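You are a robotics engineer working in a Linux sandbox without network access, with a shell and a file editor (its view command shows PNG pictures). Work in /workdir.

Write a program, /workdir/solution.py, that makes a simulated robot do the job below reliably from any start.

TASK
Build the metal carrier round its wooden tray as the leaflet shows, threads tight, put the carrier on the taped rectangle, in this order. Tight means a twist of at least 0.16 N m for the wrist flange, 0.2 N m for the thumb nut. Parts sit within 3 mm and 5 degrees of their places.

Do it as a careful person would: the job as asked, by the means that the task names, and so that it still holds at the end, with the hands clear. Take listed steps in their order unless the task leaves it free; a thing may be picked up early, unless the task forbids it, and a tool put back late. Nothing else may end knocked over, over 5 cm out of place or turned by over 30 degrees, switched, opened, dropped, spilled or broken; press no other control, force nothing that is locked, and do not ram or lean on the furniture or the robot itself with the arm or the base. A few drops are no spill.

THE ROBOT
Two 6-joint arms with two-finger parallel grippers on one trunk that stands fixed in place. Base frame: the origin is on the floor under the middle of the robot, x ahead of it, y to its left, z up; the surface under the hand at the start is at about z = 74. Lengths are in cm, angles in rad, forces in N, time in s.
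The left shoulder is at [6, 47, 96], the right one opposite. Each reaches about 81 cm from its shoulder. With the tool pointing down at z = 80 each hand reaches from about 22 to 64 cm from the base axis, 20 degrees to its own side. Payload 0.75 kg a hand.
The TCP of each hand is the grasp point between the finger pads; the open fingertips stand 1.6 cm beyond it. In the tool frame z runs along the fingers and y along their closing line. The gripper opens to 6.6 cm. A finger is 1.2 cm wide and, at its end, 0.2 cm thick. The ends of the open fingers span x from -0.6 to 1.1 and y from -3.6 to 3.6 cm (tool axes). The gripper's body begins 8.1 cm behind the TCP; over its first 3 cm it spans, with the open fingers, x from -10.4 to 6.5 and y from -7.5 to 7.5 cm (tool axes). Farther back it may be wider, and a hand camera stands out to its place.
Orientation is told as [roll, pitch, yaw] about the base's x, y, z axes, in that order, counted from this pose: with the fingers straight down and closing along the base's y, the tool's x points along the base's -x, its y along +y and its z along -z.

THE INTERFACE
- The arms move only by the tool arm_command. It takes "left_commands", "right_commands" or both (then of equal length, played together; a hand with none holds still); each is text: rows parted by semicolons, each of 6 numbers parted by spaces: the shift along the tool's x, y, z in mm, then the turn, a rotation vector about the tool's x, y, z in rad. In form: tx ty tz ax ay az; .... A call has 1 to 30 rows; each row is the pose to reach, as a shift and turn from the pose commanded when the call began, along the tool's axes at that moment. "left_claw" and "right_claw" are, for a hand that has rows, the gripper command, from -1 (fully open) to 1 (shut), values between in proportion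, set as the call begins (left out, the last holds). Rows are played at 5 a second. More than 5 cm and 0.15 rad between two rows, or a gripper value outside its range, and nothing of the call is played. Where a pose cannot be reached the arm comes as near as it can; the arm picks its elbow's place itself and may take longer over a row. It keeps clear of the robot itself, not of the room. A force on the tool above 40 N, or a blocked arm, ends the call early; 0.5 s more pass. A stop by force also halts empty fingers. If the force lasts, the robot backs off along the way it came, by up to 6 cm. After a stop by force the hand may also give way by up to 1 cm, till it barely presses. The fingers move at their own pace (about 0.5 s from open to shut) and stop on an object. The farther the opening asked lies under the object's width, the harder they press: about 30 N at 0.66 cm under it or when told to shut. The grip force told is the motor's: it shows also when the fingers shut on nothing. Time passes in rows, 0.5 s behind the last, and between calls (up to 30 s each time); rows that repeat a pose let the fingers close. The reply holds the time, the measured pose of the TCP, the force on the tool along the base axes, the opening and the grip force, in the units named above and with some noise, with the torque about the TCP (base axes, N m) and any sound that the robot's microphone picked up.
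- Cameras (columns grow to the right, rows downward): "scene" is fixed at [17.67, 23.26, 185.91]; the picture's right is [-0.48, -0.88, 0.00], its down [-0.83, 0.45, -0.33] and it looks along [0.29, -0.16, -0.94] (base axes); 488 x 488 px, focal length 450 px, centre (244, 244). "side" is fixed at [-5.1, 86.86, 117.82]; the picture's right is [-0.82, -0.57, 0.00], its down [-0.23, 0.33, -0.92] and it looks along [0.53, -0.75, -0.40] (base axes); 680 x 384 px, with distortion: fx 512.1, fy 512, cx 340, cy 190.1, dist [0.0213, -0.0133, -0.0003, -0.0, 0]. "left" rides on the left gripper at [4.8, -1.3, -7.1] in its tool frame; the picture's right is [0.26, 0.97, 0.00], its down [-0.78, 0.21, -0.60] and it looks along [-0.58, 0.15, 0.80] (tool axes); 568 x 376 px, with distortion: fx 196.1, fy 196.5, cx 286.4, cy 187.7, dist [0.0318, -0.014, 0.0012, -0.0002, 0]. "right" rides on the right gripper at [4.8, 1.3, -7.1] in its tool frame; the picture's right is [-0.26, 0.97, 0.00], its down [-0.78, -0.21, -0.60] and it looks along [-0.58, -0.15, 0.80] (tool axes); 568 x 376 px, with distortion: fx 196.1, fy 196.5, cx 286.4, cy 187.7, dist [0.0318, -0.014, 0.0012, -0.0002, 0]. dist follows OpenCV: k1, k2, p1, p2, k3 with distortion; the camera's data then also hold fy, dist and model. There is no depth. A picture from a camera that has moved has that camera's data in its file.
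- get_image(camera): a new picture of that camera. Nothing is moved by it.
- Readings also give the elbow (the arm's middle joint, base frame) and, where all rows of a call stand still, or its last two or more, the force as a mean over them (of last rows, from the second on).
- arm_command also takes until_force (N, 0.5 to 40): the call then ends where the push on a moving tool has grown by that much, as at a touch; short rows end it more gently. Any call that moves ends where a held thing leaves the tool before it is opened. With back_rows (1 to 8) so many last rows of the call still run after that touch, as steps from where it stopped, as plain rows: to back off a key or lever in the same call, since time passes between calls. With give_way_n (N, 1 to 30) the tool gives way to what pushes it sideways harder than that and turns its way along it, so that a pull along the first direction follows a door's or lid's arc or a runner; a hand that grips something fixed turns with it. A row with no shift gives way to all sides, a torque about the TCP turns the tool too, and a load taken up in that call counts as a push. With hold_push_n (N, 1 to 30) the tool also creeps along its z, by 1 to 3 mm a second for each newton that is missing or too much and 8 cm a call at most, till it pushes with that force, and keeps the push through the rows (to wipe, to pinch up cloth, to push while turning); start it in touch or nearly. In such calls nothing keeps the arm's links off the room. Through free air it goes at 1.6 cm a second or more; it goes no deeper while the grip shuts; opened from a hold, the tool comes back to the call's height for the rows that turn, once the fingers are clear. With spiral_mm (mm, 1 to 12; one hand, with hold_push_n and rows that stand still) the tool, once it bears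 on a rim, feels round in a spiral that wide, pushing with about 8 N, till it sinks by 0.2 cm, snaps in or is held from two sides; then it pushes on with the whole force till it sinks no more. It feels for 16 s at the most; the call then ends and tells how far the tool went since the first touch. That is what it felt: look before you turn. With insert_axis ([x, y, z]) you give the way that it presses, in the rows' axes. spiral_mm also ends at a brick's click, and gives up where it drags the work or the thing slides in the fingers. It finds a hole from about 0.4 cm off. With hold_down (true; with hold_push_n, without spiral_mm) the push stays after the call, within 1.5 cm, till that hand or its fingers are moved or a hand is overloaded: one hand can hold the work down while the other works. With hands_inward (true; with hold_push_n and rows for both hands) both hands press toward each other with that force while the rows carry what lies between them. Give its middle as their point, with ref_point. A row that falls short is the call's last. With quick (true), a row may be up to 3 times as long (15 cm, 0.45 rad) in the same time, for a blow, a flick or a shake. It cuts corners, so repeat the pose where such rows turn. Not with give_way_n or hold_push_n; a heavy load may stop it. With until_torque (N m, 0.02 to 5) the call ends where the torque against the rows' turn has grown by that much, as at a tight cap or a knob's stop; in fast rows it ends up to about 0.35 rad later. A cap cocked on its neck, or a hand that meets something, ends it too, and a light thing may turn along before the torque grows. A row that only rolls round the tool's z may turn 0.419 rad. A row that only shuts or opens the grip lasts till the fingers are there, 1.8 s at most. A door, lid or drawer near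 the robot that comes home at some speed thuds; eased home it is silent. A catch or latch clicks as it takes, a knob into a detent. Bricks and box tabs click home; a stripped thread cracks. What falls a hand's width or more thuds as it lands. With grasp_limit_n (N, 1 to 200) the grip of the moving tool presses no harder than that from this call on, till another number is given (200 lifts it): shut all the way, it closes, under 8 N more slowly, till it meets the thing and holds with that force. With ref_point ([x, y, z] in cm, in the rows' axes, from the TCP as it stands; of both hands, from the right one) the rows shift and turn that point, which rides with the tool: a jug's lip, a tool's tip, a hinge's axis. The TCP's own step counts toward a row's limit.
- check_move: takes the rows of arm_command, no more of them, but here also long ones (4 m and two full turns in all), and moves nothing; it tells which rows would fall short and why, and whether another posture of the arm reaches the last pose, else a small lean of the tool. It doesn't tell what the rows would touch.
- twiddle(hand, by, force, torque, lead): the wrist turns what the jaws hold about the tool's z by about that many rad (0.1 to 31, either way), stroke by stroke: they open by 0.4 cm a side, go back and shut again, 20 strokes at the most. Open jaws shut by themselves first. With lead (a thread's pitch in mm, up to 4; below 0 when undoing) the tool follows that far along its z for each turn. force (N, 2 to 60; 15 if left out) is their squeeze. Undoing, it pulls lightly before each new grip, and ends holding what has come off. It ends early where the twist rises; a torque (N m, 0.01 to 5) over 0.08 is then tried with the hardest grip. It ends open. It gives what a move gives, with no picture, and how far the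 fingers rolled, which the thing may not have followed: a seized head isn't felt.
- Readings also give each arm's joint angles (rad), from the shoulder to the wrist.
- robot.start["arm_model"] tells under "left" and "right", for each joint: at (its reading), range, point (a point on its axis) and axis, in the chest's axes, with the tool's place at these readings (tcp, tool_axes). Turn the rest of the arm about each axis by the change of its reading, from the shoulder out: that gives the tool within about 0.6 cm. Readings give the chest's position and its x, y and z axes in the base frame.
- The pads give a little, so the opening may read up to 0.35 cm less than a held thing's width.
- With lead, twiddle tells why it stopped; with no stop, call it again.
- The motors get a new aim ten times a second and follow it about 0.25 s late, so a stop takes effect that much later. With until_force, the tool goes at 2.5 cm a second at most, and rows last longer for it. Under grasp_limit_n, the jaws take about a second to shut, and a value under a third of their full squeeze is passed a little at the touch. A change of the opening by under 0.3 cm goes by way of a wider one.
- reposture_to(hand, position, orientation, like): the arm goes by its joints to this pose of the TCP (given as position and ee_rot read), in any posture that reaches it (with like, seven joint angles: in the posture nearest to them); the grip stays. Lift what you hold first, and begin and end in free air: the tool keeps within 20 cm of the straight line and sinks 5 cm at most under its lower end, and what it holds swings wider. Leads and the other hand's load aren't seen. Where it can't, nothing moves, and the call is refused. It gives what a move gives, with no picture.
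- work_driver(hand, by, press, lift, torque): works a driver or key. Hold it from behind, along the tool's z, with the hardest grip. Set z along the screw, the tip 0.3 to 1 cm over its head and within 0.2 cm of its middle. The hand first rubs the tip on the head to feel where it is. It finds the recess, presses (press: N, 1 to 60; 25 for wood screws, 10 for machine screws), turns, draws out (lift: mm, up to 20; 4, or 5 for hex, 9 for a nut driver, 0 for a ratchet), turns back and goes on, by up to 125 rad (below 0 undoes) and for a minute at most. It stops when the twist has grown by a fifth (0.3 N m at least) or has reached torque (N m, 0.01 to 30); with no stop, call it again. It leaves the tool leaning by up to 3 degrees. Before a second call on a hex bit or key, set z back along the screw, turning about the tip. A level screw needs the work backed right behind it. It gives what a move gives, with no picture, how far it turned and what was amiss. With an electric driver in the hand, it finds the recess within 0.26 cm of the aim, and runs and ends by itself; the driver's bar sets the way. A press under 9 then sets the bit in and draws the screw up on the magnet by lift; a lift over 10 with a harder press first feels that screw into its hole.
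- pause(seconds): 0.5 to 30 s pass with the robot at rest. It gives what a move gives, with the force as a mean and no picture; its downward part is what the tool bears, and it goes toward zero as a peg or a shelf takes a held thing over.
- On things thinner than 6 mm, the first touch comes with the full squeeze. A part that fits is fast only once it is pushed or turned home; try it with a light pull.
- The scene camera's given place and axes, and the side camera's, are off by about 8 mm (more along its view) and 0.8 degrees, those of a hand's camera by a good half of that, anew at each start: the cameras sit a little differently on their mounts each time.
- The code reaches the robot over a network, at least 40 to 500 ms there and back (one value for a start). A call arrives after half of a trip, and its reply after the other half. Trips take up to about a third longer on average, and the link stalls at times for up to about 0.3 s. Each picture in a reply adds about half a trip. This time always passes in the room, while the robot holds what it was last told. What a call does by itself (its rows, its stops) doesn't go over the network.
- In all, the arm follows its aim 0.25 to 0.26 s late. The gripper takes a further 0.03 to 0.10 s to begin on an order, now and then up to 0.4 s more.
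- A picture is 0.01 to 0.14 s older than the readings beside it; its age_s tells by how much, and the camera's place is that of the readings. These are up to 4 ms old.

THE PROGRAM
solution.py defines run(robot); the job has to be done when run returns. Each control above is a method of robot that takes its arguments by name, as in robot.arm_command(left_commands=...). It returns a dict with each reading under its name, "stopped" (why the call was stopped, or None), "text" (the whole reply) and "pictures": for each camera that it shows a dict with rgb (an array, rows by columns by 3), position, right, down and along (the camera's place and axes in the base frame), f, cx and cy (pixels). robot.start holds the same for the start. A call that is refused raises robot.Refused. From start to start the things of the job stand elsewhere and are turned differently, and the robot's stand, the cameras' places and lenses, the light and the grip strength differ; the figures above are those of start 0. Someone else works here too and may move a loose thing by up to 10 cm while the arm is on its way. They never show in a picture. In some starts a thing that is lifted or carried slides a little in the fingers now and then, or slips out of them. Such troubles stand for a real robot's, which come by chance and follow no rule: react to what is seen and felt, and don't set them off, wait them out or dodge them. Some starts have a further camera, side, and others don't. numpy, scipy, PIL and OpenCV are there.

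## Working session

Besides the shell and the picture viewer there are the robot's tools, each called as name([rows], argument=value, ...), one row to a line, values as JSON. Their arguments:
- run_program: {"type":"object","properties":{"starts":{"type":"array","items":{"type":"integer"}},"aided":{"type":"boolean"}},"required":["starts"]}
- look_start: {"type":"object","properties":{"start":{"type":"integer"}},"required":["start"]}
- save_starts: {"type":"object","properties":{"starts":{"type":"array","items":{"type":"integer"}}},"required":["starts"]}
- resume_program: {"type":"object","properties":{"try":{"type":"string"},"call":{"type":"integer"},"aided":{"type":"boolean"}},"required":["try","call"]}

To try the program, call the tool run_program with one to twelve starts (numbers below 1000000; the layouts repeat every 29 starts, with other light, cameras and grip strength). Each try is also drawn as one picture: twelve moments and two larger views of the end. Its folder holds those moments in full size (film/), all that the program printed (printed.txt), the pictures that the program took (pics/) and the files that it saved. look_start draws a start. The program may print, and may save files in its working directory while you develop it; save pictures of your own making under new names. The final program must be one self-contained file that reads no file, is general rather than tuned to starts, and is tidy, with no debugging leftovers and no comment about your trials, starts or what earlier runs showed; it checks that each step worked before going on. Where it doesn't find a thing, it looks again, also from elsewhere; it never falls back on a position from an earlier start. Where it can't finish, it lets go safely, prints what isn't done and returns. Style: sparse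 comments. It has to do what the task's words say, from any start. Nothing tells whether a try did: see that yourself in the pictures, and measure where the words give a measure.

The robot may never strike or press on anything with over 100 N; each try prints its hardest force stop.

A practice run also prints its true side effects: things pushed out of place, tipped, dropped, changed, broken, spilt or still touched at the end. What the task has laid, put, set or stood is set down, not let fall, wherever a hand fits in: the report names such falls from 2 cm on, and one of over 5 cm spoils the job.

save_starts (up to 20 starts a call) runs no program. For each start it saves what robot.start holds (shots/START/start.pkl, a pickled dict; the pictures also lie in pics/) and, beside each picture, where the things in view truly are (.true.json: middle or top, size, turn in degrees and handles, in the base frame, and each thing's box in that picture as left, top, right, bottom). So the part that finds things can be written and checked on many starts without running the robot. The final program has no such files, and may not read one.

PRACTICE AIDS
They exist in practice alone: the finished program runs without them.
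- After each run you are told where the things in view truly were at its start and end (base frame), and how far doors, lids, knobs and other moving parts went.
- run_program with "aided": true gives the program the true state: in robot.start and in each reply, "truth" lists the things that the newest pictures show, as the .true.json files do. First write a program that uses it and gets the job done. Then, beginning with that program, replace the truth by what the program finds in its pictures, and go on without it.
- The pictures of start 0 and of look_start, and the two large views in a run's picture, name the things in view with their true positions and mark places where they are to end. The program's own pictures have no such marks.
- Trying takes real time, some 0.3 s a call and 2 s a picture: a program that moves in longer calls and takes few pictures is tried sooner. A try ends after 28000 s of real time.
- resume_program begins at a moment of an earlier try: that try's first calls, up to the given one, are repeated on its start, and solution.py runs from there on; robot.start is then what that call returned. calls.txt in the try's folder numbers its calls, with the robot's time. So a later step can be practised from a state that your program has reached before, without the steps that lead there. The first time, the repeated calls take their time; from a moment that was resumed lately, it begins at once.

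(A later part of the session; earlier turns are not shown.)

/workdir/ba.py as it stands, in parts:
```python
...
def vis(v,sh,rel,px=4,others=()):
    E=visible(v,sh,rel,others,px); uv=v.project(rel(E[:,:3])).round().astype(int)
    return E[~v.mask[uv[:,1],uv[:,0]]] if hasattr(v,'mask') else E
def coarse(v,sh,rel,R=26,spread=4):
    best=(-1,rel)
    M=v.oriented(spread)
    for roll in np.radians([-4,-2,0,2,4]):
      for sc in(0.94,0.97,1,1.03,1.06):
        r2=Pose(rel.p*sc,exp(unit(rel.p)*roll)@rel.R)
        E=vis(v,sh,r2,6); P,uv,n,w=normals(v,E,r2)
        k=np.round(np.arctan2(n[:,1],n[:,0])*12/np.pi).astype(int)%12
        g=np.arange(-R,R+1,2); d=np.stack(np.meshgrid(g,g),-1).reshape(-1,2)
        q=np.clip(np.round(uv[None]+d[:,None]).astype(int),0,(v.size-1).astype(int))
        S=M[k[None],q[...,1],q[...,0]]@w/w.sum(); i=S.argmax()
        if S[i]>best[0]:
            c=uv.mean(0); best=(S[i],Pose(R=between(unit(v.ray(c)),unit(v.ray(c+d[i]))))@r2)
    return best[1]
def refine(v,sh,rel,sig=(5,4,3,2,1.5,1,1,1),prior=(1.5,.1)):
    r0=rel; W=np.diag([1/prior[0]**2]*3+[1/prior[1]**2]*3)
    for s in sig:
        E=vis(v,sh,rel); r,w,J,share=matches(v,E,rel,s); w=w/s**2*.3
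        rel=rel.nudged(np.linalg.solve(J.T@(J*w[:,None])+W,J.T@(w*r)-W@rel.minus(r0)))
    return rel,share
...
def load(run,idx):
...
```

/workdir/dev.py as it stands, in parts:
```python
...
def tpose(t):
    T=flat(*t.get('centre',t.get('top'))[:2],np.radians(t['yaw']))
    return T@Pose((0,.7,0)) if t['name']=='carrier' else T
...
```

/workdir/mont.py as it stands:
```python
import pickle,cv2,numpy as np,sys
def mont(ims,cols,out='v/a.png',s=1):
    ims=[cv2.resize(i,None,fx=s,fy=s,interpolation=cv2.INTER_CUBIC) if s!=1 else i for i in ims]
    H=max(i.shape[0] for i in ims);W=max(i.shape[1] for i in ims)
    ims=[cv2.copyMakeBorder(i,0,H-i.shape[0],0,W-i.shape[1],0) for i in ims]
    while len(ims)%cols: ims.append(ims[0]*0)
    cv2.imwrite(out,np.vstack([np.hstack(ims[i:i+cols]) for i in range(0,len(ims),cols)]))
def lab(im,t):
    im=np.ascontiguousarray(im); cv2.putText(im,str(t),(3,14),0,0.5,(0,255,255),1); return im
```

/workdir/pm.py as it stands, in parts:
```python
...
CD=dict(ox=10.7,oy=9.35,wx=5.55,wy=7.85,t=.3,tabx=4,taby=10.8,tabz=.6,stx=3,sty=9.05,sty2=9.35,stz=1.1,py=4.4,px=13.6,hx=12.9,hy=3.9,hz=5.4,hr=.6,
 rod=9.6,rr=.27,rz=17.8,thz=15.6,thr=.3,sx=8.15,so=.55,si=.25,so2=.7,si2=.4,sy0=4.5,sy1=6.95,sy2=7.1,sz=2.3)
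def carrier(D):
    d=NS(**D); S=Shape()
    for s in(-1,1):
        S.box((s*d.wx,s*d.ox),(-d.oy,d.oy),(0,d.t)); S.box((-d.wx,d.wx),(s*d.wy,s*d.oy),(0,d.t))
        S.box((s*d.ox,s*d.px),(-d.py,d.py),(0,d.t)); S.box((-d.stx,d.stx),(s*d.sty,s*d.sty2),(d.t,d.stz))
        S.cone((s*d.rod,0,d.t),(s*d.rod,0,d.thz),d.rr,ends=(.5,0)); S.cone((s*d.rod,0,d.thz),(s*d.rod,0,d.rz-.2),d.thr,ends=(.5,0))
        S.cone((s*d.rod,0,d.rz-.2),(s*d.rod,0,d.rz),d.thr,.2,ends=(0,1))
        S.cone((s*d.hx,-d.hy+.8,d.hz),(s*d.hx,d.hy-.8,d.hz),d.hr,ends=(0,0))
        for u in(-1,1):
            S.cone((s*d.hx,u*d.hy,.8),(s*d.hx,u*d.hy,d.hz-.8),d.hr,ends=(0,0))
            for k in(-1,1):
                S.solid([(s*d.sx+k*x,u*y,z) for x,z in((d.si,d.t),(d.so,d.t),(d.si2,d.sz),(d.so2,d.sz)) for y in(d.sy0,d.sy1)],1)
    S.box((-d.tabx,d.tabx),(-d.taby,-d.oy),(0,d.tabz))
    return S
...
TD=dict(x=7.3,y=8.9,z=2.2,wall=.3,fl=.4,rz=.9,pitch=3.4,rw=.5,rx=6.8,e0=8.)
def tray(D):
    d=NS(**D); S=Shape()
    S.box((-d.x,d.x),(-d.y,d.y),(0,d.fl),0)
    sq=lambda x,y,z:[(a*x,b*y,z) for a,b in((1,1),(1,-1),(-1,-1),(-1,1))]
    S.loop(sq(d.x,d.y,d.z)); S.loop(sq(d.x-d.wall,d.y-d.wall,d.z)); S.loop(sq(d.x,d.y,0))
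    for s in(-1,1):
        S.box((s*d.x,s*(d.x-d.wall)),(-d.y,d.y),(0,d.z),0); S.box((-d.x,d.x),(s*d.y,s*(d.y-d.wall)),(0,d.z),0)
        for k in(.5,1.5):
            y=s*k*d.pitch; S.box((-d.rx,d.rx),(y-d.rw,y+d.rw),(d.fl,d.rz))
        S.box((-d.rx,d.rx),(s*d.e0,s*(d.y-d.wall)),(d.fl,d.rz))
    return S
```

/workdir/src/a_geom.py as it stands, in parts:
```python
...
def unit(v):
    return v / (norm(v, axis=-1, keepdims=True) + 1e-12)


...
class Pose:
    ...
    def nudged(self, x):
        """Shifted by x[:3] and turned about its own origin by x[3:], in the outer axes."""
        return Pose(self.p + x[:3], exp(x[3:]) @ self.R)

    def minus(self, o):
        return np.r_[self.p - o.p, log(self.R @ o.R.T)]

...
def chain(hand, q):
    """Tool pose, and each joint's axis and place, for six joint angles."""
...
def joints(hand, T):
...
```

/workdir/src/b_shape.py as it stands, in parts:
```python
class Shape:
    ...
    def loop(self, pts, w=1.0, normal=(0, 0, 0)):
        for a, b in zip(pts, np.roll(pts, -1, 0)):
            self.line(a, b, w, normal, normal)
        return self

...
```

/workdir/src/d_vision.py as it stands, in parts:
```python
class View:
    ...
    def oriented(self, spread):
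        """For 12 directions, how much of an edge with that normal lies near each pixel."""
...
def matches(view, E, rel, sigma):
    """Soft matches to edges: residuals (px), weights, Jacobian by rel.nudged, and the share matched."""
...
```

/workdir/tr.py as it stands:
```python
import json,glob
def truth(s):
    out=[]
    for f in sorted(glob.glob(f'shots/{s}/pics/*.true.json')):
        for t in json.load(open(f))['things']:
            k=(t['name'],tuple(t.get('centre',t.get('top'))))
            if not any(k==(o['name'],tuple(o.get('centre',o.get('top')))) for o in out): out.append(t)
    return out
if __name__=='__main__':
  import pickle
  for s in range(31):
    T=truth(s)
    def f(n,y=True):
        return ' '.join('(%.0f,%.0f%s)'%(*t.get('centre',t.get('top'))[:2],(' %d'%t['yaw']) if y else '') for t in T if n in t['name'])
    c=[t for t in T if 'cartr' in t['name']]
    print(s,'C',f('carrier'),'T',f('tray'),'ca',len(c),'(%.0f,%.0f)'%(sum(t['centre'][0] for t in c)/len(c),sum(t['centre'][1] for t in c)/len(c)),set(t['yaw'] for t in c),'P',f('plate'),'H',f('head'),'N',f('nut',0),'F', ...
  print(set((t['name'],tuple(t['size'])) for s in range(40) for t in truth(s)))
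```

```bash
cd /workdir; python3 - <<'E'
import re
s=open('pm.py').read()
s=s.replace("""        S.box((s*d.wx,s*d.ox),(-d.oy,d.oy),(0,d.t)); S.box((-d.wx,d.wx),(s*d.wy,s*d.oy),(0,d.t))
        S.box((s*d.ox,s*d.px),(-d.py,d.py),(0,d.t)); S.box""","""        slab(S,(s*d.wx,s*d.ox),(-d.oy,d.oy),d.t); slab(S,(-d.wx,d.wx),(s*d.wy,s*d.oy),d.t)
        slab(S,(s*d.ox,s*d.px),(-d.py,d.py),d.t); S.box""")
s=s.replace("def carrier(D):","""CD.update(ox=10.6,oy=9.37,wx=5.55,wy=7.85,tabz=.65,sty=9.1,stz=1.35,py=4.45,hy=3.8,hr=.56,rod=9.7,rr=.29,thr=.28,sx=8.1,so=.62,si=.22,so2=.6,si2=.38,sy0=4.6,sy1=7,sz=2.35)
def slab(S,x,y,t):
    S.loop([(x[0],y[0],t),(x[1],y[0],t),(x[1],y[1],t),(x[0],y[1],t)])
def carrier(D):""")
s=s.replace("def tray(D):","TD.update(wall=.36,fl=.55,rz=1.,rw=.52,e0=7.9)\ndef tray(D):")
open('pm.py','w').write(s)
s=open('ba.py').read()
s=s.replace("def coarse(v,sh,rel,R=26,spread=4):","def coarse(v,sh,rel,R=26,spread=4,rolls=(-9,-6,-3,0,3,6,9)):").replace("np.radians([-4,-2,0,2,4])","np.radians(rolls)").replace("for sc in(0.94,0.97,1,1.03,1.06):","for sc in(0.95,1,1.05):").replace("E=vis(v,sh,r2,6); P,uv","P,uv").replace("    M=v.oriented(spread)\n","    M=v.oriented(spread); E=vis(v,sh,rel,6)\n")
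open('ba.py','w').write(s)
E
cat > cal1.py <<'E'
from pm import *
from tr import truth
out={}
for st in(28,4):
    T=truth(st); g=lambda n:[tpose(t) for t in T if n in t['name']][0]
    run=f'005_start{st}'; P=pickle.load(open(f'runs/{run}/data.pkl','rb'))['pics']
    idx=[i for i,p in enumerate(P) if p['tag'] in('cal','ramp')]
    V=load(run,idx); shs={'carrier':carrier(CD),'tray':tray(TD)}
    out[st]=[]
    for i,v in zip(idx,V):
        def cen(n):
            x=(v.told.inv@g(n)).p; return norm(unit(x)-unit(vec(0,-.35,1)))
        n=min(shs,key=cen) if v.pic['cam']=='left' else 'carrier'; C=g(n); sh=shs[n]
        rel,share=refine(v,sh,coarse(v,sh,v.told.inv@C,R=36))
        E=vis(v,sh,rel); r,w,J,_=matches(v,E,rel,1); H=J.T@(J*w[:,None])
        h=v.pic['cam']; rd=v.pic['read']
        print(st,i,h,v.pic['tag'],n,'%.2f'%share,np.round(np.delete(rd[h+'_joint angles'],2),2),np.round((C@rel.inv).minus(v.told)*[1,1,1,57.3,57.3,57.3],2))
        out[st].append(dict(i=i,h=h,n=n,rel=(rel.p,rel.R),H=H,share=share,told=(v.told.p,v.told.R),C=(C.p,C.R),read=rd,tag=v.pic['tag']))
        v.maps={}
pickle.dump(out,open('v/cal1.pkl','wb'))
E
time python3 cal1.py
```

```text
28 16 right cal carrier 0.92 [1.08 0.44 1.26 0.   1.44 0.02] [-0.29  0.19 -0.47 -0.64 -0.26 -1.24]
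28 17 right cal carrier 0.88 [ 1.29  0.55  1.33 -0.28  1.1   0.66] [-0.05  0.32 -0.47 -0.14 -0.12 -1.04]
28 18 right cal carrier 0.91 [ 1.12  0.31  1.69 -0.04  0.91 -0.95] [-0.28 -0.1  -0.5  -0.6  -0.15 -1.  ]
28 19 right cal carrier 0.95 [ 1.29  0.33  1.58 -0.78  1.01 -1.46] [ 0.11 -0.22 -0.3   0.18 -0.63 -1.18]
28 20 right cal carrier 0.94 [ 0.96  0.68  0.99 -0.    1.47  0.1 ] [-0.14  0.04 -0.48 -0.35 -0.06 -1.15]
28 21 right cal carrier 0.93 [ 1.05  0.55  1.07 -0.    1.54 -0.18] [-0.34  0.16 -0.45 -0.66 -0.37 -1.32]
28 22 right cal carrier 0.86 [ 1.28  0.43  1.87 -1.23  0.54  2.44] [ 0.19  0.47 -0.19  0.39  0.09 -0.44]
28 23 right cal carrier 0.91 [ 1.08  0.6   1.08 -0.01  1.45  1.95] [ 0.3   0.2  -0.54 -0.44 -0.58 -1.24]
28 24 right cal carrier 0.90 [ 1.1   0.6   1.27 -0.    1.27  1.16] [ 0.12  0.26 -0.49 -0.34 -0.17 -1.14]
28 25 right cal carrier 0.88 [ 1.3   0.34  1.61 -0.3   0.92  1.18] [ 0.05  0.4  -0.37  0.03 -0.   -0.89]
28 26 right cal carrier 0.92 [ 1.07  0.71  1.05 -0.    1.37 -0.33] [-0.33  0.05 -0.48 -0.68 -0.33 -1.23]
28 27 right cal carrier 0.93 [ 1.07  0.42  1.4  -0.    1.34  0.71] [ 0.02  0.3  -0.45 -0.5  -0.07 -1.07]
28 28 right cal carrier 0.94 [ 1.05  0.58  1.16 -0.    1.4   0.77] [ 0.01  0.27 -0.48 -0.43 -0.1  -1.18]
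28 29 right cal carrier 0.97 [ 1.12  0.6   1.29 -0.    1.24  2.57] [ 0.33 -0.07 -0.52 -0.36 -0.76 -1.13]
28 30 right cal carrier 0.85 [ 1.43  0.3   2.08 -1.    0.67  0.67] [-0.11  0.21 -0.57  0.13 -0.12 -0.65]
28 31 right cal carrier 0.92 [ 1.17  0.47  1.17 -0.01  1.5   0.11] [-0.22  0.22 -0.44 -0.63 -0.29 -1.2 ]
28 32 right ramp carrier 0.92 [ 1.01  0.51  1.14 -0.    1.49  0.01] [-0.36  0.24 -0.47 -0.7  -0.33 -1.28]
28 33 right ramp carrier 0.92 [1.01 0.51 1.14 0.   1.49 0.01] [-0.31  0.22 -0.47 -0.75 -0.42 -1.14]
28 34 right ramp carrier 0.91 [1.02 0.51 1.16 0.02 1.51 0.02] [-0.29  0.2  -0.45 -0.71 -0.25 -1.22]
28 35 right ramp carrier 0.92 [1.02 0.51 1.17 0.04 1.52 0.04] [-0.31  0.21 -0.46 -0.72 -0.36 -1.22]
28 36 right ramp carrier 0.92 [1.02 0.5  1.17 0.02 1.52 0.03] [-0.29  0.17 -0.46 -0.69 -0.31 -1.21]
28 37 right ramp carrier 0.92 [1.01 0.5  1.15 0.01 1.5  0.01] [-0.28  0.2  -0.42 -0.68 -0.23 -1.23]
28 38 right ramp carrier 0.92 [1.   0.51 1.14 0.   1.49 0.  ] [-0.33  0.19 -0.46 -0.67 -0.25 -1.26]
28 39 right ramp carrier 0.94 [ 1.    0.53  1.12 -0.02  1.47 -0.01] [-0.31  0.24 -0.46 -0.69 -0.31 -1.27]
28 40 right ramp carrier 0.93 [ 0.98  0.54  1.11 -0.03  1.45 -0.03] [-0.33  0.2  -0.49 -0.64 -0.33 -1.29]
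28 41 right ramp carrier 0.93 [ 0.99  0.54  1.11 -0.04  1.46 -0.03] [-0.32  0.22 -0.46 -0.66 -0.31 -1.27]
28 42 right ramp carrier 0.93 [ 1.    0.54  1.12 -0.02  1.46 -0.01] [-0.31  0.19 -0.48 -0.67 -0.33 -1.25]
28 43 right ramp carrier 0.92 [ 1.    0.54  1.14 -0.    1.48 -0.  ] [-0.31  0.22 -0.47 -0.72 -0.3  -1.22]
28 44 left cal carrier 0.92 [ 1.11  0.49  1.23 -0.01  1.44  1.51] [ 0.48 -0.18  0.09  0.67  1.76 -1.86]
28 45 left cal carrier 0.94 [ 0.87  0.54  1.05 -0.01  1.56 -0.14] [-0.33  0.03  0.24  0.73  1.89 -1.96]
28 46 left cal tray 0.87 [ 0.65 -0.13  2.26 -0.01  1.03  0.56] [ 0.76 -0.07  1.3  -1.08  4.55 -1.16]
28 47 left cal carrier 0.88 [ 1.25  0.42  1.37 -0.01  1.37  1.76] [ 0.72 -0.12  0.14  0.87  1.85 -1.83]
28 48 left cal carrier 0.93 [1.08 0.42 1.57 0.08 0.93 2.08] [ 0.9   0.1   0.11  0.57  1.24 -1.78]
28 49 left cal carrier 0.83 [ 0.67 -0.63  2.6   0.5   0.72 -0.04] [-0.14 -0.28  0.56  0.54  0.96 -2.08]
28 50 left cal tray 0.93 [ 0.86  0.12  1.68 -0.01  1.35  2.  ] [ 0.92  0.97  0.61 -1.69  2.1  -1.51]
28 51 left cal tray 0.94 [ 0.61  0.17  1.97 -0.01  1.    0.17] [-0.35 -0.35  0.34  0.34  1.91 -1.08]
28 52 left cal tray 0.92 [0.49 0.15 1.73 0.09 1.25 1.7 ] [ 0.52  0.03  0.32 -0.87  1.3  -1.21]
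28 53 left cal tray 0.94 [ 0.83  0.15  1.78 -0.    1.21  2.24] [ 0.87  0.84  0.37 -1.34  1.74 -1.25]
28 54 left cal tray 0.90 [ 0.84  0.02  1.93 -0.01  1.22 -0.25] [ 0.1  -0.09  0.81  0.99  3.3  -1.07]
28 55 left cal tray 0.95 [ 0.79  0.26  1.51 -0.01  1.38  1.22] [ 0.27  0.42  0.6  -1.32  1.77 -1.32]
28 56 left cal carrier 0.86 [ 0.61  0.16  2.29  1.27  0.65 -0.87] [ 0.09 -0.24  0.67 -1.06  0.28 -1.88]
28 57 left cal carrier 0.88 [0.96 0.28 1.65 0.22 1.11 0.23] [-0.01 -0.07  0.47  0.57  1.81 -2.04]
28 58 left cal tray 0.92 [ 0.97  0.25  1.62 -0.01  1.29  2.57] [ 1.33  0.71  0.47 -0.69  2.31 -1.1 ]
28 59 left cal tray 0.88 [ 1.03  0.09  2.13 -0.35  0.88  2.82] [ 0.88  0.61  0.2   0.56  0.96 -0.61]
4 16 right cal carrier 0.93 [ 0.62  0.62  1.09  0.22  1.36 -0.53] [ 0.41 -0.65  0.65  2.41  3.1  -2.52]
4 17 right cal carrier 0.89 [ 0.44  0.52  1.69  0.9   0.94 -2.09] [ 0.72 -0.53  0.7   2.26  2.61 -3.41]
4 18 right cal carrier 0.94 [0.4  0.53 1.47 0.89 1.1  0.51] [ 0.66 -1.07  1.    3.33  2.49 -2.84]
4 19 right cal carrier 0.89 [0.94 0.21 1.87 0.02 0.42 0.27] [ 0.51 -0.79  0.61  1.97  3.94 -3.4 ]
4 20 right cal carrier 0.80 [ 1.12  0.7   1.37 -0.89  0.61  1.99] [ 0.57 -1.04  0.25  2.02  2.93 -3.71]
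4 21 right cal carrier 0.89 [ 1.13  0.67  1.07 -0.25  1.1   1.04] [ 0.41 -0.84  0.73  1.83  4.02 -2.72]
4 22 right cal carrier 0.89 [ 1.02  0.32  1.81 -0.17  0.58 -0.66] [ 0.33 -0.72  0.41  1.26  3.49 -4.03]
4 23 right cal carrier 0.87 [ 1.2   0.5   1.69 -0.83  0.69  0.35] [ 0.3  -0.92  0.29  1.37  3.12 -4.43]
4 24 right cal carrier 0.95 [ 0.98  0.6   1.08 -0.    1.45 -1.01] [ 0.42 -0.43  0.41  1.26  3.43 -2.67]
4 25 right cal carrier 0.91 [ 0.96  0.61  1.26  0.24  0.91 -0.25] [ 0.57 -0.62  0.76  1.55  3.98 -2.88]
4 26 right cal carrier 0.91 [ 1.08  0.55  1.44 -0.45  0.87  0.09] [ 0.37 -0.83  0.39  1.72  3.57 -3.78]
4 27 right cal carrier 0.90 [ 1.21  0.53  1.34 -0.59  0.97  2.44] [ 0.46 -0.92  0.37  1.82  3.54 -3.23]
4 28 right cal carrier 0.95 [ 0.73  0.56  1.06  0.07  1.24 -0.39] [ 0.28 -0.68  0.63  2.44  3.33 -2.28]
4 29 right cal carrier 0.96 [0.87 0.59 1.02 0.   1.52 0.3 ] [ 0.53 -0.55  0.99  1.75  3.73 -2.41]
4 30 right cal carrier 0.92 [ 0.7   0.19  1.96  0.78  0.47 -2.31] [ 0.38 -0.76  0.56  2.21  3.04 -3.54]
4 31 right cal carrier 0.92 [ 0.95  0.24  1.8  -0.45  0.53  0.08] [ 0.27 -0.85  0.34  1.99  3.56 -3.78]
4 32 right ramp carrier 0.92 [ 0.91  0.49  1.18 -0.    1.46 -0.  ] [ 0.43 -0.47  0.91  1.52  3.64 -2.59]
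4 33 right ramp carrier 0.92 [0.91 0.49 1.18 0.01 1.48 0.  ] [ 0.52 -0.43  1.01  1.36  3.78 -2.57]
4 34 right ramp carrier 0.92 [0.92 0.49 1.19 0.02 1.49 0.02] [ 0.57 -0.4   1.06  1.29  3.8  -2.62]
4 35 right ramp carrier 0.90 [0.92 0.49 1.2  0.04 1.51 0.03] [ 0.51 -0.53  0.79  1.55  3.58 -2.58]
4 36 right ramp carrier 0.91 [0.92 0.48 1.2  0.03 1.5  0.02] [ 0.56 -0.42  1.05  1.3   3.87 -2.6 ]
4 37 right ramp carrier 0.92 [0.92 0.48 1.18 0.02 1.49 0.01] [ 0.54 -0.38  1.06  1.27  3.82 -2.54]
4 38 right ramp carrier 0.92 [ 0.91  0.49  1.17 -0.    1.47  0.  ] [ 0.48 -0.43  1.    1.41  3.76 -2.59]
4 39 right ramp carrier 0.93 [ 0.9   0.51  1.15 -0.01  1.46 -0.02] [ 0.44 -0.47  0.94  1.53  3.69 -2.62]
4 40 right ramp carrier 0.93 [ 0.89  0.52  1.13 -0.03  1.45 -0.04] [ 0.43 -0.48  0.86  1.56  3.68 -2.57]
4 41 right ramp carrier 0.93 [ 0.88  0.53  1.13 -0.03  1.44 -0.04] [ 0.46 -0.49  0.97  1.56  3.74 -2.59]
4 42 right ramp carrier 0.93 [ 0.89  0.53  1.14 -0.02  1.46 -0.02] [ 0.46 -0.47  0.93  1.53  3.63 -2.62]
4 43 right ramp carrier 0.92 [ 0.9   0.53  1.16 -0.    1.48 -0.  ] [ 0.46 -0.45  0.93  1.51  3.66 -2.69]
4 44 left cal tray 0.94 [ 0.42  0.45  1.34 -0.    1.36  2.38] [-0.85  0.13  0.48 -1.32 -1.88 -3.2 ]
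4 45 left cal tray 0.93 [ 0.41  0.18  1.94 -0.    1.06  0.38] [-0.34  0.27 -0.09 -0.1  -2.31 -3.48]
4 46 left cal tray 0.95 [ 0.43  0.02  1.93 -0.    1.23  0.76] [-0.03  0.55  0.39 -0.49 -0.96 -3.48]
4 47 left cal carrier 0.84 [ 1.1   0.58  1.37 -0.32  1.06  0.18] [ 0.35 -0.07  0.29 -0.66 -0.75 -4.21]
4 48 left cal tray 0.93 [ 0.61  0.27  1.79 -0.01  1.1  -0.1 ] [ 0.2   0.41 -0.03 -1.46 -1.98 -3.7 ]
4 49 left cal tray 0.95 [ 0.52  0.26  1.75 -0.    1.17 -0.01] [-0.04  0.52 -0.13 -1.23 -2.34 -3.64]
4 50 left cal tray 0.92 [ 0.71  0.09  1.98 -0.42  0.97  1.82] [-0.78  0.22  0.21 -0.42 -0.87 -3.76]
4 51 left cal tray 0.98 [ 0.53  0.51  1.25 -0.01  1.39  1.47] [-0.61  0.48  0.34 -1.12 -1.81 -3.19]
4 52 left cal tray 0.88 [ 0.96 -0.11  2.17 -0.61  0.83  1.46] [-0.59  0.34 -0.03  0.16 -1.63 -3.83]
4 53 left cal tray 0.92 [ 0.32 -0.07  2.2  -0.08  0.96  0.38] [-0.04 -0.19  0.46  1.56 -1.02 -3.52]
4 54 left cal carrier 0.86 [ 0.96  0.12  2.25 -1.4   0.31  0.16] [-0.14 -0.57  0.03  0.62 -0.8  -4.48]
4 55 left cal tray 0.94 [0.33 0.1  2.01 0.1  0.96 0.6 ] [-0.51  0.18 -0.11  0.7  -2.6  -3.14]
4 56 left cal tray 0.96 [ 0.75  0.34  1.52 -0.    1.29  0.92] [ 0.05  0.87  0.71 -2.47 -1.12 -3.39]
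4 57 left cal tray 0.96 [ 0.45  0.24  1.88 -0.    1.05  1.76] [-0.79 -0.08  0.23 -0.56 -1.61 -3.49]
4 58 left cal tray 0.94 [ 0.53  0.24  1.97 -0.    0.96 -1.11] [ 0.57 -0.2   0.11 -1.14 -1.34 -3.5 ]
4 59 left cal tray 0.97 [ 0.08 -0.41  2.39  0.23  0.77 -2.32] [ 0.49 -0.69  0.97  2.15 -1.45 -2.84]
real	1m5.167s
user	1m54.658s
sys	0m1.241s
```

```bash
cd /workdir; python3 - <<'E'
from dev import *
from scipy.spatial.transform import Rotation as Rot
for st in (28,4):
  D=pickle.load(open(f'runs/005_start{st}/data.pkl','rb'))
  L=D['log']; j=[i for i,l in enumerate(L) if 'pause' in l[2]][-1]
  q0=None
  for h,(p,R),k,r in L[j-37:j+1]:
    qc=joints(h,Pose(p,R)); qm=joints(h,Pose(r[h+'_position'],Rot.from_euler('xyz',r[h+'_ee_rot']).as_matrix()@DOWN))
    if q0 is None: q0=qc; print(q0)
    print(np.round((qc-q0)*1000).astype(int),np.round((qm-q0)*1000).astype(int),np.round((qm-qc)*1000).astype(int),r[h+'_force'],r['time'])
E
```

```text
[ 1.006  0.519  1.14  -0.     1.483  0.   ]
[0 0 0 0 0 0] [  6 -12   4  -5   4   6] [  6 -12   4  -5   4   6] [-10.0, -13.5, -2.9] 82.7
[ 3 -5  5  5  5  5] [  5 -10  -1   2   9   6] [ 2 -5 -6 -3  4  1] [-6.2, -10.5, -3.2] 83.5
[  6 -10  10  10  10  10] [  6 -11   2   3   7   9] [ 0 -1 -8 -7 -3 -1] [2.7, 5.9, 3.7] 84.4
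[  9 -15  15  15  15  15] [  7 -11   3   9  15  14] [ -2   4 -12  -6   0  -1] [5.1, 7.2, 3.1] 85.3
[ 12 -20  20  20  20  20] [ 10 -11  11  16  16  15] [-2  9 -9 -4 -4 -5] [6.4, 9.1, 1.9] 86.0
[ 15 -25  25  25  25  25] [ 11 -12  20  22  22  25] [-4 13 -5 -3 -3  0] [5.0, 7.4, 0.6] 86.8
[ 18 -30  30  30  30  30] [ 15 -10  25  25  25  28] [-3 20 -5 -5 -5 -2] [8.1, 13.1, 2.6] 87.7
[ 21 -35  35  35  35  35] [ 19 -12  28  28  35  30] [-2 23 -7 -7  0 -5] [6.2, 10.2, -0.5] 88.4
[ 24 -40  40  40  40  40] [ 20 -13  31  35  38  40] [-4 27 -9 -5 -2  0] [10.4, 14.2, 0.1] 89.2
[ 21 -35  35  35  35  35] [ 20 -15  33  33  40  39] [-1 20 -2 -2  5  4] [0.0, -2.9, -5.5] 90.0
[ 18 -30  30  30  30  30] [ 19 -15  31  33  37  33] [ 1 15  1  3  7  3] [-1.4, -1.9, -3.4] 90.8
[ 15 -25  25  25  25  25] [ 19 -16  27  23  32  33] [ 4  9  2 -2  7  8] [-5.2, -7.0, -3.5] 91.6
[ 12 -20  20  20  20  20] [ 16 -14  21  18  30  23] [ 4  6  1 -2 10  3] [-3.8, -6.1, -3.1] 92.4
[  9 -15  15  15  15  15] [ 12 -15  21  15  20  21] [3 0 6 0 5 6] [-5.6, -8.7, -5.1] 93.2
[  6 -10  10  10  10  10] [  7 -16  13  14  19  15] [ 1 -6  3  4  9  5] [-7.9, -12.1, -2.8] 94.0
[ 3 -5  5  5  5  5] [  7 -14  10   7   8   7] [ 4 -9  5  2  3  2] [-3.9, -5.5, -0.2] 94.8
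[0 0 0 0 0 0] [  2 -11   2   4   6   2] [  2 -11   2   4   6   2] [-9.8, -14.1, -5.4] 95.6
[-3  5 -5 -5 -5 -5] [  0 -10   2   0   1   1] [  3 -15   7   5   6   6] [-8.7, -13.4, -2.5] 96.5
[ -6  10 -10 -10 -10 -10] [ -2  -2  -7 -10  -2  -9] [  4 -12   3   0   8   1] [-8.5, -12.7, -3.7] 97.3
[ -9  15 -15 -15 -15 -15] [ -5   6 -15 -14  -4 -12] [ 4 -9  0  1 11  3] [-9.1, -13.5, -2.6] 98.1
[-12  20 -20 -20 -20 -20] [ -8  10 -20 -19 -18 -14] [  4 -10   0   1   2   6] [-1.8, -0.8, 2.4] 98.8
[-15  25 -25 -25 -25 -25] [-11  14 -25 -24 -19 -14] [  4 -11   0   1   6  11] [-3.0, -3.0, 0.6] 99.7
[-18  30 -30 -30 -30 -30] [-16  15 -24 -25 -27 -28] [  2 -15   6   5   3   2] [-6.0, -9.0, -1.0] 100.5
[-21  35 -35 -35 -35 -35] [-20  21 -26 -29 -31 -30] [  1 -14   9   6   4   5] [-9.7, -14.4, -3.3] 101.2
[-24  40 -40 -40 -40 -40] [-22  24 -31 -36 -39 -39] [  2 -16   9   4   1   1] [-6.0, -9.0, -0.8] 102.1
[-21  35 -35 -35 -35 -35] [-21  25 -32 -38 -37 -38] [  0 -10   3  -3  -2  -3] [-4.0, -6.5, -0.9] 102.9
[-18  30 -30 -30 -30 -30] [-20  25 -32 -36 -27 -28] [-2 -5 -2 -6  3  2] [-2.4, -4.1, -1.5] 103.6
[-15  25 -25 -25 -25 -25] [-18  24 -25 -29 -29 -28] [-3 -1  0 -4 -4 -3] [4.7, 8.0, 3.3] 104.6
[-12  20 -20 -20 -20 -20] [-16  25 -26 -23 -21 -27] [-4  5 -6 -3 -1 -7] [1.3, 1.6, 1.3] 105.4
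[ -9  15 -15 -15 -15 -15] [-12  23 -15 -21 -22 -15] [-3  8  0 -6 -7  0] [7.5, 10.8, 2.6] 106.2
[ -6  10 -10 -10 -10 -10] [ -8  24 -10 -16 -16 -10] [-2 14  0 -6 -6  0] [6.2, 8.2, 0.2] 107.0
[-3  5 -5 -5 -5 -5] [ -5  23  -8 -11  -8 -10] [-2 18 -3 -6 -3 -5] [5.4, 7.4, -0.7] 107.8
[0 0 0 0 0 0] [-2 24 -3 -2 -5  0] [-2 24 -3 -2 -5  0] [10.7, 15.2, 1.9] 108.5
[ 3 -5  5  5  5  5] [ 2 18  3 -2 -5  3] [ -1  23  -2  -7 -10  -2] [9.3, 15.7, 0.8] 109.4
[  6 -10  10  10  10  10] [ 3 12  8  7  3  2] [-3 22 -2 -3 -7 -8] [8.6, 16.0, 0.8] 110.1
[  6 -10  10  10  10  10] [ 3 11  9  7  5  3] [-3 21 -1 -3 -5 -7] [8.2, 13.2, -0.4] 112.7
[  6 -10  10  10  10  10] [ 4  9 11  7  4  3] [-2 19  1 -3 -6 -7] [7.8, 11.6, 0.5] 115.3
[  6 -10  10  10  10  10] [ 4  8 12  7  5  4] [-2 18  2 -3 -5 -6] [7.4, 9.9, -1.0] 117.9
[ 0.906  0.505  1.162 -0.     1.474  0.   ]
[0 0 0 0 0 0] [  4 -19  16  -2 -11  -3] [  4 -19  16  -2 -11  -3] [-9.9, -12.2, -3.9] 91.6
[ 3 -5  5  5  5  5] [  4 -17  12   0   2   5] [  1 -12   7  -5  -3   0] [-5.8, -8.8, -2.7] 92.7
[  6 -10  10  10  10  10] [  5 -17  12   7   3   6] [-1 -7  2 -3 -7 -4] [2.9, 3.5, 1.2] 93.7
[  9 -15  15  15  15  15] [  7 -17  18  12  10  14] [-2 -2  3 -3 -5 -1] [1.1, 0.5, -0.4] 94.8
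[ 12 -20  20  20  20  20] [  9 -17  19  19  19  16] [-3  3 -1 -1 -1 -4] [-2.8, -4.9, -4.3] 95.6
[ 15 -25  25  25  25  25] [ 15 -18  27  20  19  20] [ 0  7  2 -5 -6 -5] [8.8, 11.0, 2.5] 96.5
[ 18 -30  30  30  30  30] [ 17 -19  34  27  21  30] [-1 11  4 -3 -9  0] [6.5, 8.7, -0.1] 97.7
[ 21 -35  35  35  35  35] [ 19 -18  40  37  24  34] [ -2  17   5   2 -11  -1] [8.0, 11.4, 0.1] 98.6
[ 24 -40  40  40  40  40] [ 19 -19  40  41  31  34] [-5 21  0  1 -9 -6] [9.0, 11.7, -1.2] 99.4
[ 21 -35  35  35  35  35] [ 20 -21  42  40  33  34] [-1 14  7  5 -2 -1] [-0.5, 0.0, -4.8] 100.5
[ 18 -30  30  30  30  30] [ 20 -21  40  35  31  35] [ 2  9 10  5  1  5] [-0.9, -1.3, -3.1] 101.4
[ 15 -25  25  25  25  25] [ 16 -21  34  29  28  25] [1 4 9 4 3 0] [-2.8, -3.2, -2.1] 102.2
[ 12 -20  20  20  20  20] [ 13 -21  28  27  25  23] [ 1 -1  8  7  5  3] [-6.4, -8.0, -2.7] 103.3
[  9 -15  15  15  15  15] [ 12 -22  26  19  11  23] [ 3 -7 11  4 -4  8] [0.6, 2.4, 1.3] 104.2
[  6 -10  10  10  10  10] [  9 -21  18  16  12  10] [  3 -11   8   6   2   0] [-8.7, -10.3, -4.1] 105.0
[ 3 -5  5  5  5  5] [  5 -21  16  14   7   7] [  2 -16  11   9   2   2] [-9.3, -11.1, -2.2] 106.2
[0 0 0 0 0 0] [  5 -17  11   0   6   9] [  5 -17  11   0   6   9] [-8.5, -12.1, -3.0] 107.0
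[-3  5 -5 -5 -5 -5] [  1 -13   6  -4  -3   5] [  4 -18  11   1   2  10] [-8.8, -8.9, -1.3] 107.9
[ -6  10 -10 -10 -10 -10] [-4 -7  0 -8 -5 -9] [  2 -17  10   2   5   1] [-9.5, -10.8, -2.7] 108.9
[ -9  15 -15 -15 -15 -15] [ -7  -1  -5 -11 -17 -11] [  2 -16  10   4  -2   4] [-3.6, -3.8, 0.8] 109.8
[-12  20 -20 -20 -20 -20] [-11   3  -7 -12 -17 -15] [  1 -17  13   8   3   5] [-10.9, -11.2, -2.6] 110.6
[-15  25 -25 -25 -25 -25] [-13   9 -17 -16 -23 -23] [  2 -16   8   9   2   2] [-4.8, -5.7, 0.7] 111.7
[-18  30 -30 -30 -30 -30] [-15  14 -23 -21 -23 -25] [  3 -16   7   9   7   5] [-10.3, -12.3, -2.5] 112.5
[-21  35 -35 -35 -35 -35] [-18  20 -29 -29 -25 -34] [  3 -15   6   6  10   1] [-8.7, -9.4, -2.1] 113.4
[-24  40 -40 -40 -40 -40] [-22  25 -33 -34 -35 -37] [  2 -15   7   6   5   3] [-9.9, -11.7, -2.7] 114.5
[-21  35 -35 -35 -35 -35] [-21  26 -34 -36 -35 -36] [ 0 -9  1 -1  0 -1] [-7.8, -10.2, -1.7] 115.3
[-18  30 -30 -30 -30 -30] [-21  26 -34 -31 -36 -35] [-3 -4 -4 -1 -6 -5] [-2.2, -1.9, 0.0] 116.2
[-15  25 -25 -25 -25 -25] [-17  26 -33 -29 -29 -24] [-2  1 -8 -4 -4  1] [6.3, 6.2, 2.9] 117.2
[-12  20 -20 -20 -20 -20] [-16  26 -26 -20 -27 -23] [-4  6 -6  0 -7 -3] [7.0, 7.6, 1.4] 118.1
[ -9  15 -15 -15 -15 -15] [-13  25 -22 -16 -20 -21] [-4 10 -7 -1 -5 -6] [5.8, 5.6, 0.4] 119.0
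[ -6  10 -10 -10 -10 -10] [-10  25  -8  -7 -19 -12] [-4 15  2  3 -9 -2] [10.9, 12.2, 1.7] 120.0
[-3  5 -5 -5 -5 -5] [-6 24 -5 -7 -7 -7] [-3 19  0 -2 -2 -2] [4.4, 5.1, -3.6] 120.9
[0 0 0 0 0 0] [-2 24 -7 -3  2 -4] [-2 24 -7 -3  2 -4] [6.8, 7.9, -2.7] 121.7
[ 3 -5  5  5  5  5] [ 1 17 -1  3  2 -2] [-2 22 -6 -2 -3 -7] [12.1, 13.3, 0.7] 122.8
[  6 -10  10  10  10  10] [ 4 11  5  7  6  8] [-2 21 -5 -3 -4 -2] [12.0, 13.2, 1.0] 123.6
[  6 -10  10  10  10  10] [ 3 10  7  9  6  7] [-3 20 -3 -1 -4 -3] [8.0, 10.6, 0.2] 126.2
[  6 -10  10  10  10  10] [4 8 9 9 6 7] [-2 18 -1 -1 -4 -3] [7.0, 9.7, -1.3] 128.8
[  6 -10  10  10  10  10] [ 4  7 10  9  6  8] [-2 17  0 -1 -4 -2] [8.8, 9.7, 1.0] 131.5
```

```bash
cd /workdir; cat > cal2.py <<'E'
from dev import *
from scipy.optimize import least_squares
from scipy.spatial.transform import Rotation as Rot
O=pickle.load(open('v/cal1.pkl','rb'))
def grav(h,q):
    T,ax,pt=chain(h,q)
    ms=[(0.8,(pt[1]+pt[2])/2+0,2),(0.9,pt[2]*.55+pt[3]*.45,3),(0.9,T.p-12*T.R[:,2]-1*T.R[:,0],6)]
    return np.array([sum(ax[j]@np.cross(c-pt[j],-EZ*m*9.8)/100 for m,c,n in ms if j<n) for j in range(6)])
for st in O:
  for h in HANDS:
    M=[m for m in O[st] if m['h']==h and m['n']=='carrier' and (m['tag']=='cal' or m['i']%4==0)]
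    if len(M)<8: continue
    for m in M:
        rd=m['read']; Tm=Pose(rd[h+'_position'],Rot.from_euler('xyz',rd[h+'_ee_rot']).as_matrix()@DOWN); m['q']=joints(h,Tm); m['mount']=Tm.inv@Pose(*m['told']); m['g']=grav(h,m['q'])
    mp=np.array([m['mount'].minus(M[0]['mount']) for m in M]); mount=M[0]['mount'].nudged(mp.mean(0)); print('mount',mount.p,log(mount.R),mp.std(0))
    for name,use in (('offs',0),('offs+grav',1),('+back',2),('+base',3)):
        def res(x,raw=False):
            out=[]
            for m in M:
                q=joints(h,Pose(*m['told'])@mount.inv)
                q=q+x[:6]+(use>0)*x[6:12]*m['g']+(use==2)*x[21:27]*np.tanh(m['g']/.1)
                cam=chain(h,q)[0]@mount.nudged(x[12:18])
                if use==3: cam=Pose(x[21:24]*10,exp(x[24:27]))@cam
                C=Pose(*m['C']).nudged(np.r_[x[18:20],0,0,0,x[20]])
                rel=Pose(*m['rel']); e=(cam.inv@C).minus(rel)
                out.append(e*[1,1,1,57.3,57.3,57.3] if raw else e/np.array([.04,.04,.06,.003,.003,.002]))
            if raw: return np.array(out)
            return np.r_[np.ravel(out),x[:6]/.05,x[6:12]/.02,x[12:15]/.4,x[15:18]/.008,x[18:20]/.03,x[20]/.005,x[21:27]/.02]
        r=least_squares(res,np.zeros(27)); x=r.x
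        print(st,h,name,'cost %.0f'%r.cost,'rms',res(x,1).std(0),'\n   off',np.degrees(x[:6]),'g',np.degrees(x[6:12]),'mount',x[12:15],np.degrees(x[15:18]),x[21:27])
E
python3 cal2.py; python3 - <<'E'
from dev import *
ims=[]
for st in (4,):
  P=pickle.load(open(f'runs/005_start{st}/data.pkl','rb'))['pics']
  print([(i,p['tag'],p['read'][p['cam']+'_gripper_width']) for i,p in enumerate(P) if p['tag']=='finger'])
  g=lambda a:(255*(a/255.)**.55).astype(np.uint8)
  mont([g(p['rgb'][:,:,::-1]) for p in P if p['tag']=='body'],2,'v/a.png',1.4)
E
```

```text
mount [ 4.789  1.316 -7.092] [-0.449 -0.583  1.76 ] [0.05  0.04  0.024 0.001 0.002 0.002]
28 right offs cost 17 rms [0.019 0.023 0.025 0.093 0.089 0.07 ] 
   off [ 0.089  0.122  0.113 -0.68   0.06   1.146] g [ 0.  0.  0. -0.  0.  0.] mount [-0.008  0.256  0.304] [-0.175  0.166  0.001] [0. 0. 0. 0. 0. 0.]
28 right offs+grav cost 14 rms [0.019 0.018 0.023 0.097 0.083 0.056] 
   off [ 0.121  0.206  0.361 -0.731  0.142  1.157] g [-0.    -0.01  -0.085  0.238  0.058  0.119] mount [-0.017  0.248  0.34 ] [-0.202  0.168  0.002] [0. 0. 0. 0. 0. 0.]
28 right +back cost 14 rms [0.019 0.018 0.022 0.096 0.084 0.057] 
   off [ 0.121  0.178  0.34  -0.732  0.148  1.166] g [-0.    -0.01  -0.096  0.114 -0.03   0.016] mount [-0.019  0.248  0.34 ] [-0.202  0.16   0.002] [0.    0.    0.001 0.001 0.    0.001]
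28 right +base cost 13 rms [0.017 0.017 0.022 0.097 0.083 0.053] 
   off [ 0.101  0.551  0.06  -0.68   0.156  1.141] g [ 0.    -0.027 -0.076  0.157  0.093  0.092] mount [-0.023  0.249  0.342] [-0.196  0.18   0.001] [-0.001 -0.001  0.003 -0.001 -0.001 -0.004]
mount [ 4.821  1.25  -7.099] [-0.45  -0.585  1.76 ] [0.038 0.033 0.035 0.002 0.002 0.002]
4 right offs cost 40 rms [0.025 0.027 0.054 0.193 0.097 0.084] 
   off [-1.309 -0.257  0.08   3.464  0.679  1.264] g [-0.  0.  0.  0. -0. -0.] mount [-0.006 -0.366 -0.436] [-0.348  0.313  0.073] [0. 0. 0. 0. 0. 0.]
4 right offs+grav cost 37 rms [0.026 0.026 0.051 0.188 0.097 0.077] 
   off [-1.325 -0.263 -0.022  3.476  0.72   1.248] g [-0.     0.     0.027  0.158 -0.141 -0.204] mount [ 0.001 -0.356 -0.438] [-0.347  0.303  0.071] [0. 0. 0. 0. 0. 0.]
4 right +back cost 36 rms [0.027 0.024 0.05  0.188 0.097 0.077] 
   off [-1.317 -0.214  0.034  3.47   0.709  1.255] g [ 0.    -0.002  0.011  0.148 -0.258  0.014] mount [ 0.003 -0.36  -0.437] [-0.348  0.301  0.072] [ 0.    -0.001  0.     0.     0.001 -0.001]
4 right +base cost 29 rms [0.019 0.022 0.046 0.165 0.101 0.064] 
   off [-0.645 -0.406  0.096  3.431  0.736  1.151] g [-0.    -0.004 -0.032 -0.079 -0.123  0.035] mount [ 0.023 -0.335 -0.4  ] [-0.276  0.274  0.067] [ 0.    -0.019  0.003 -0.002  0.006 -0.012]
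[(6, 'finger', 5.03), (7, 'finger', 3.3), (8, 'finger', 1.69), (9, 'finger', 0.01), (10, 'finger', 6.57), (11, 'finger', 4.97), (12, 'finger', 3.28), (13, 'finger', 1.68), (14, 'finger', 0.0), (15, 'finger', 6.61)]
```

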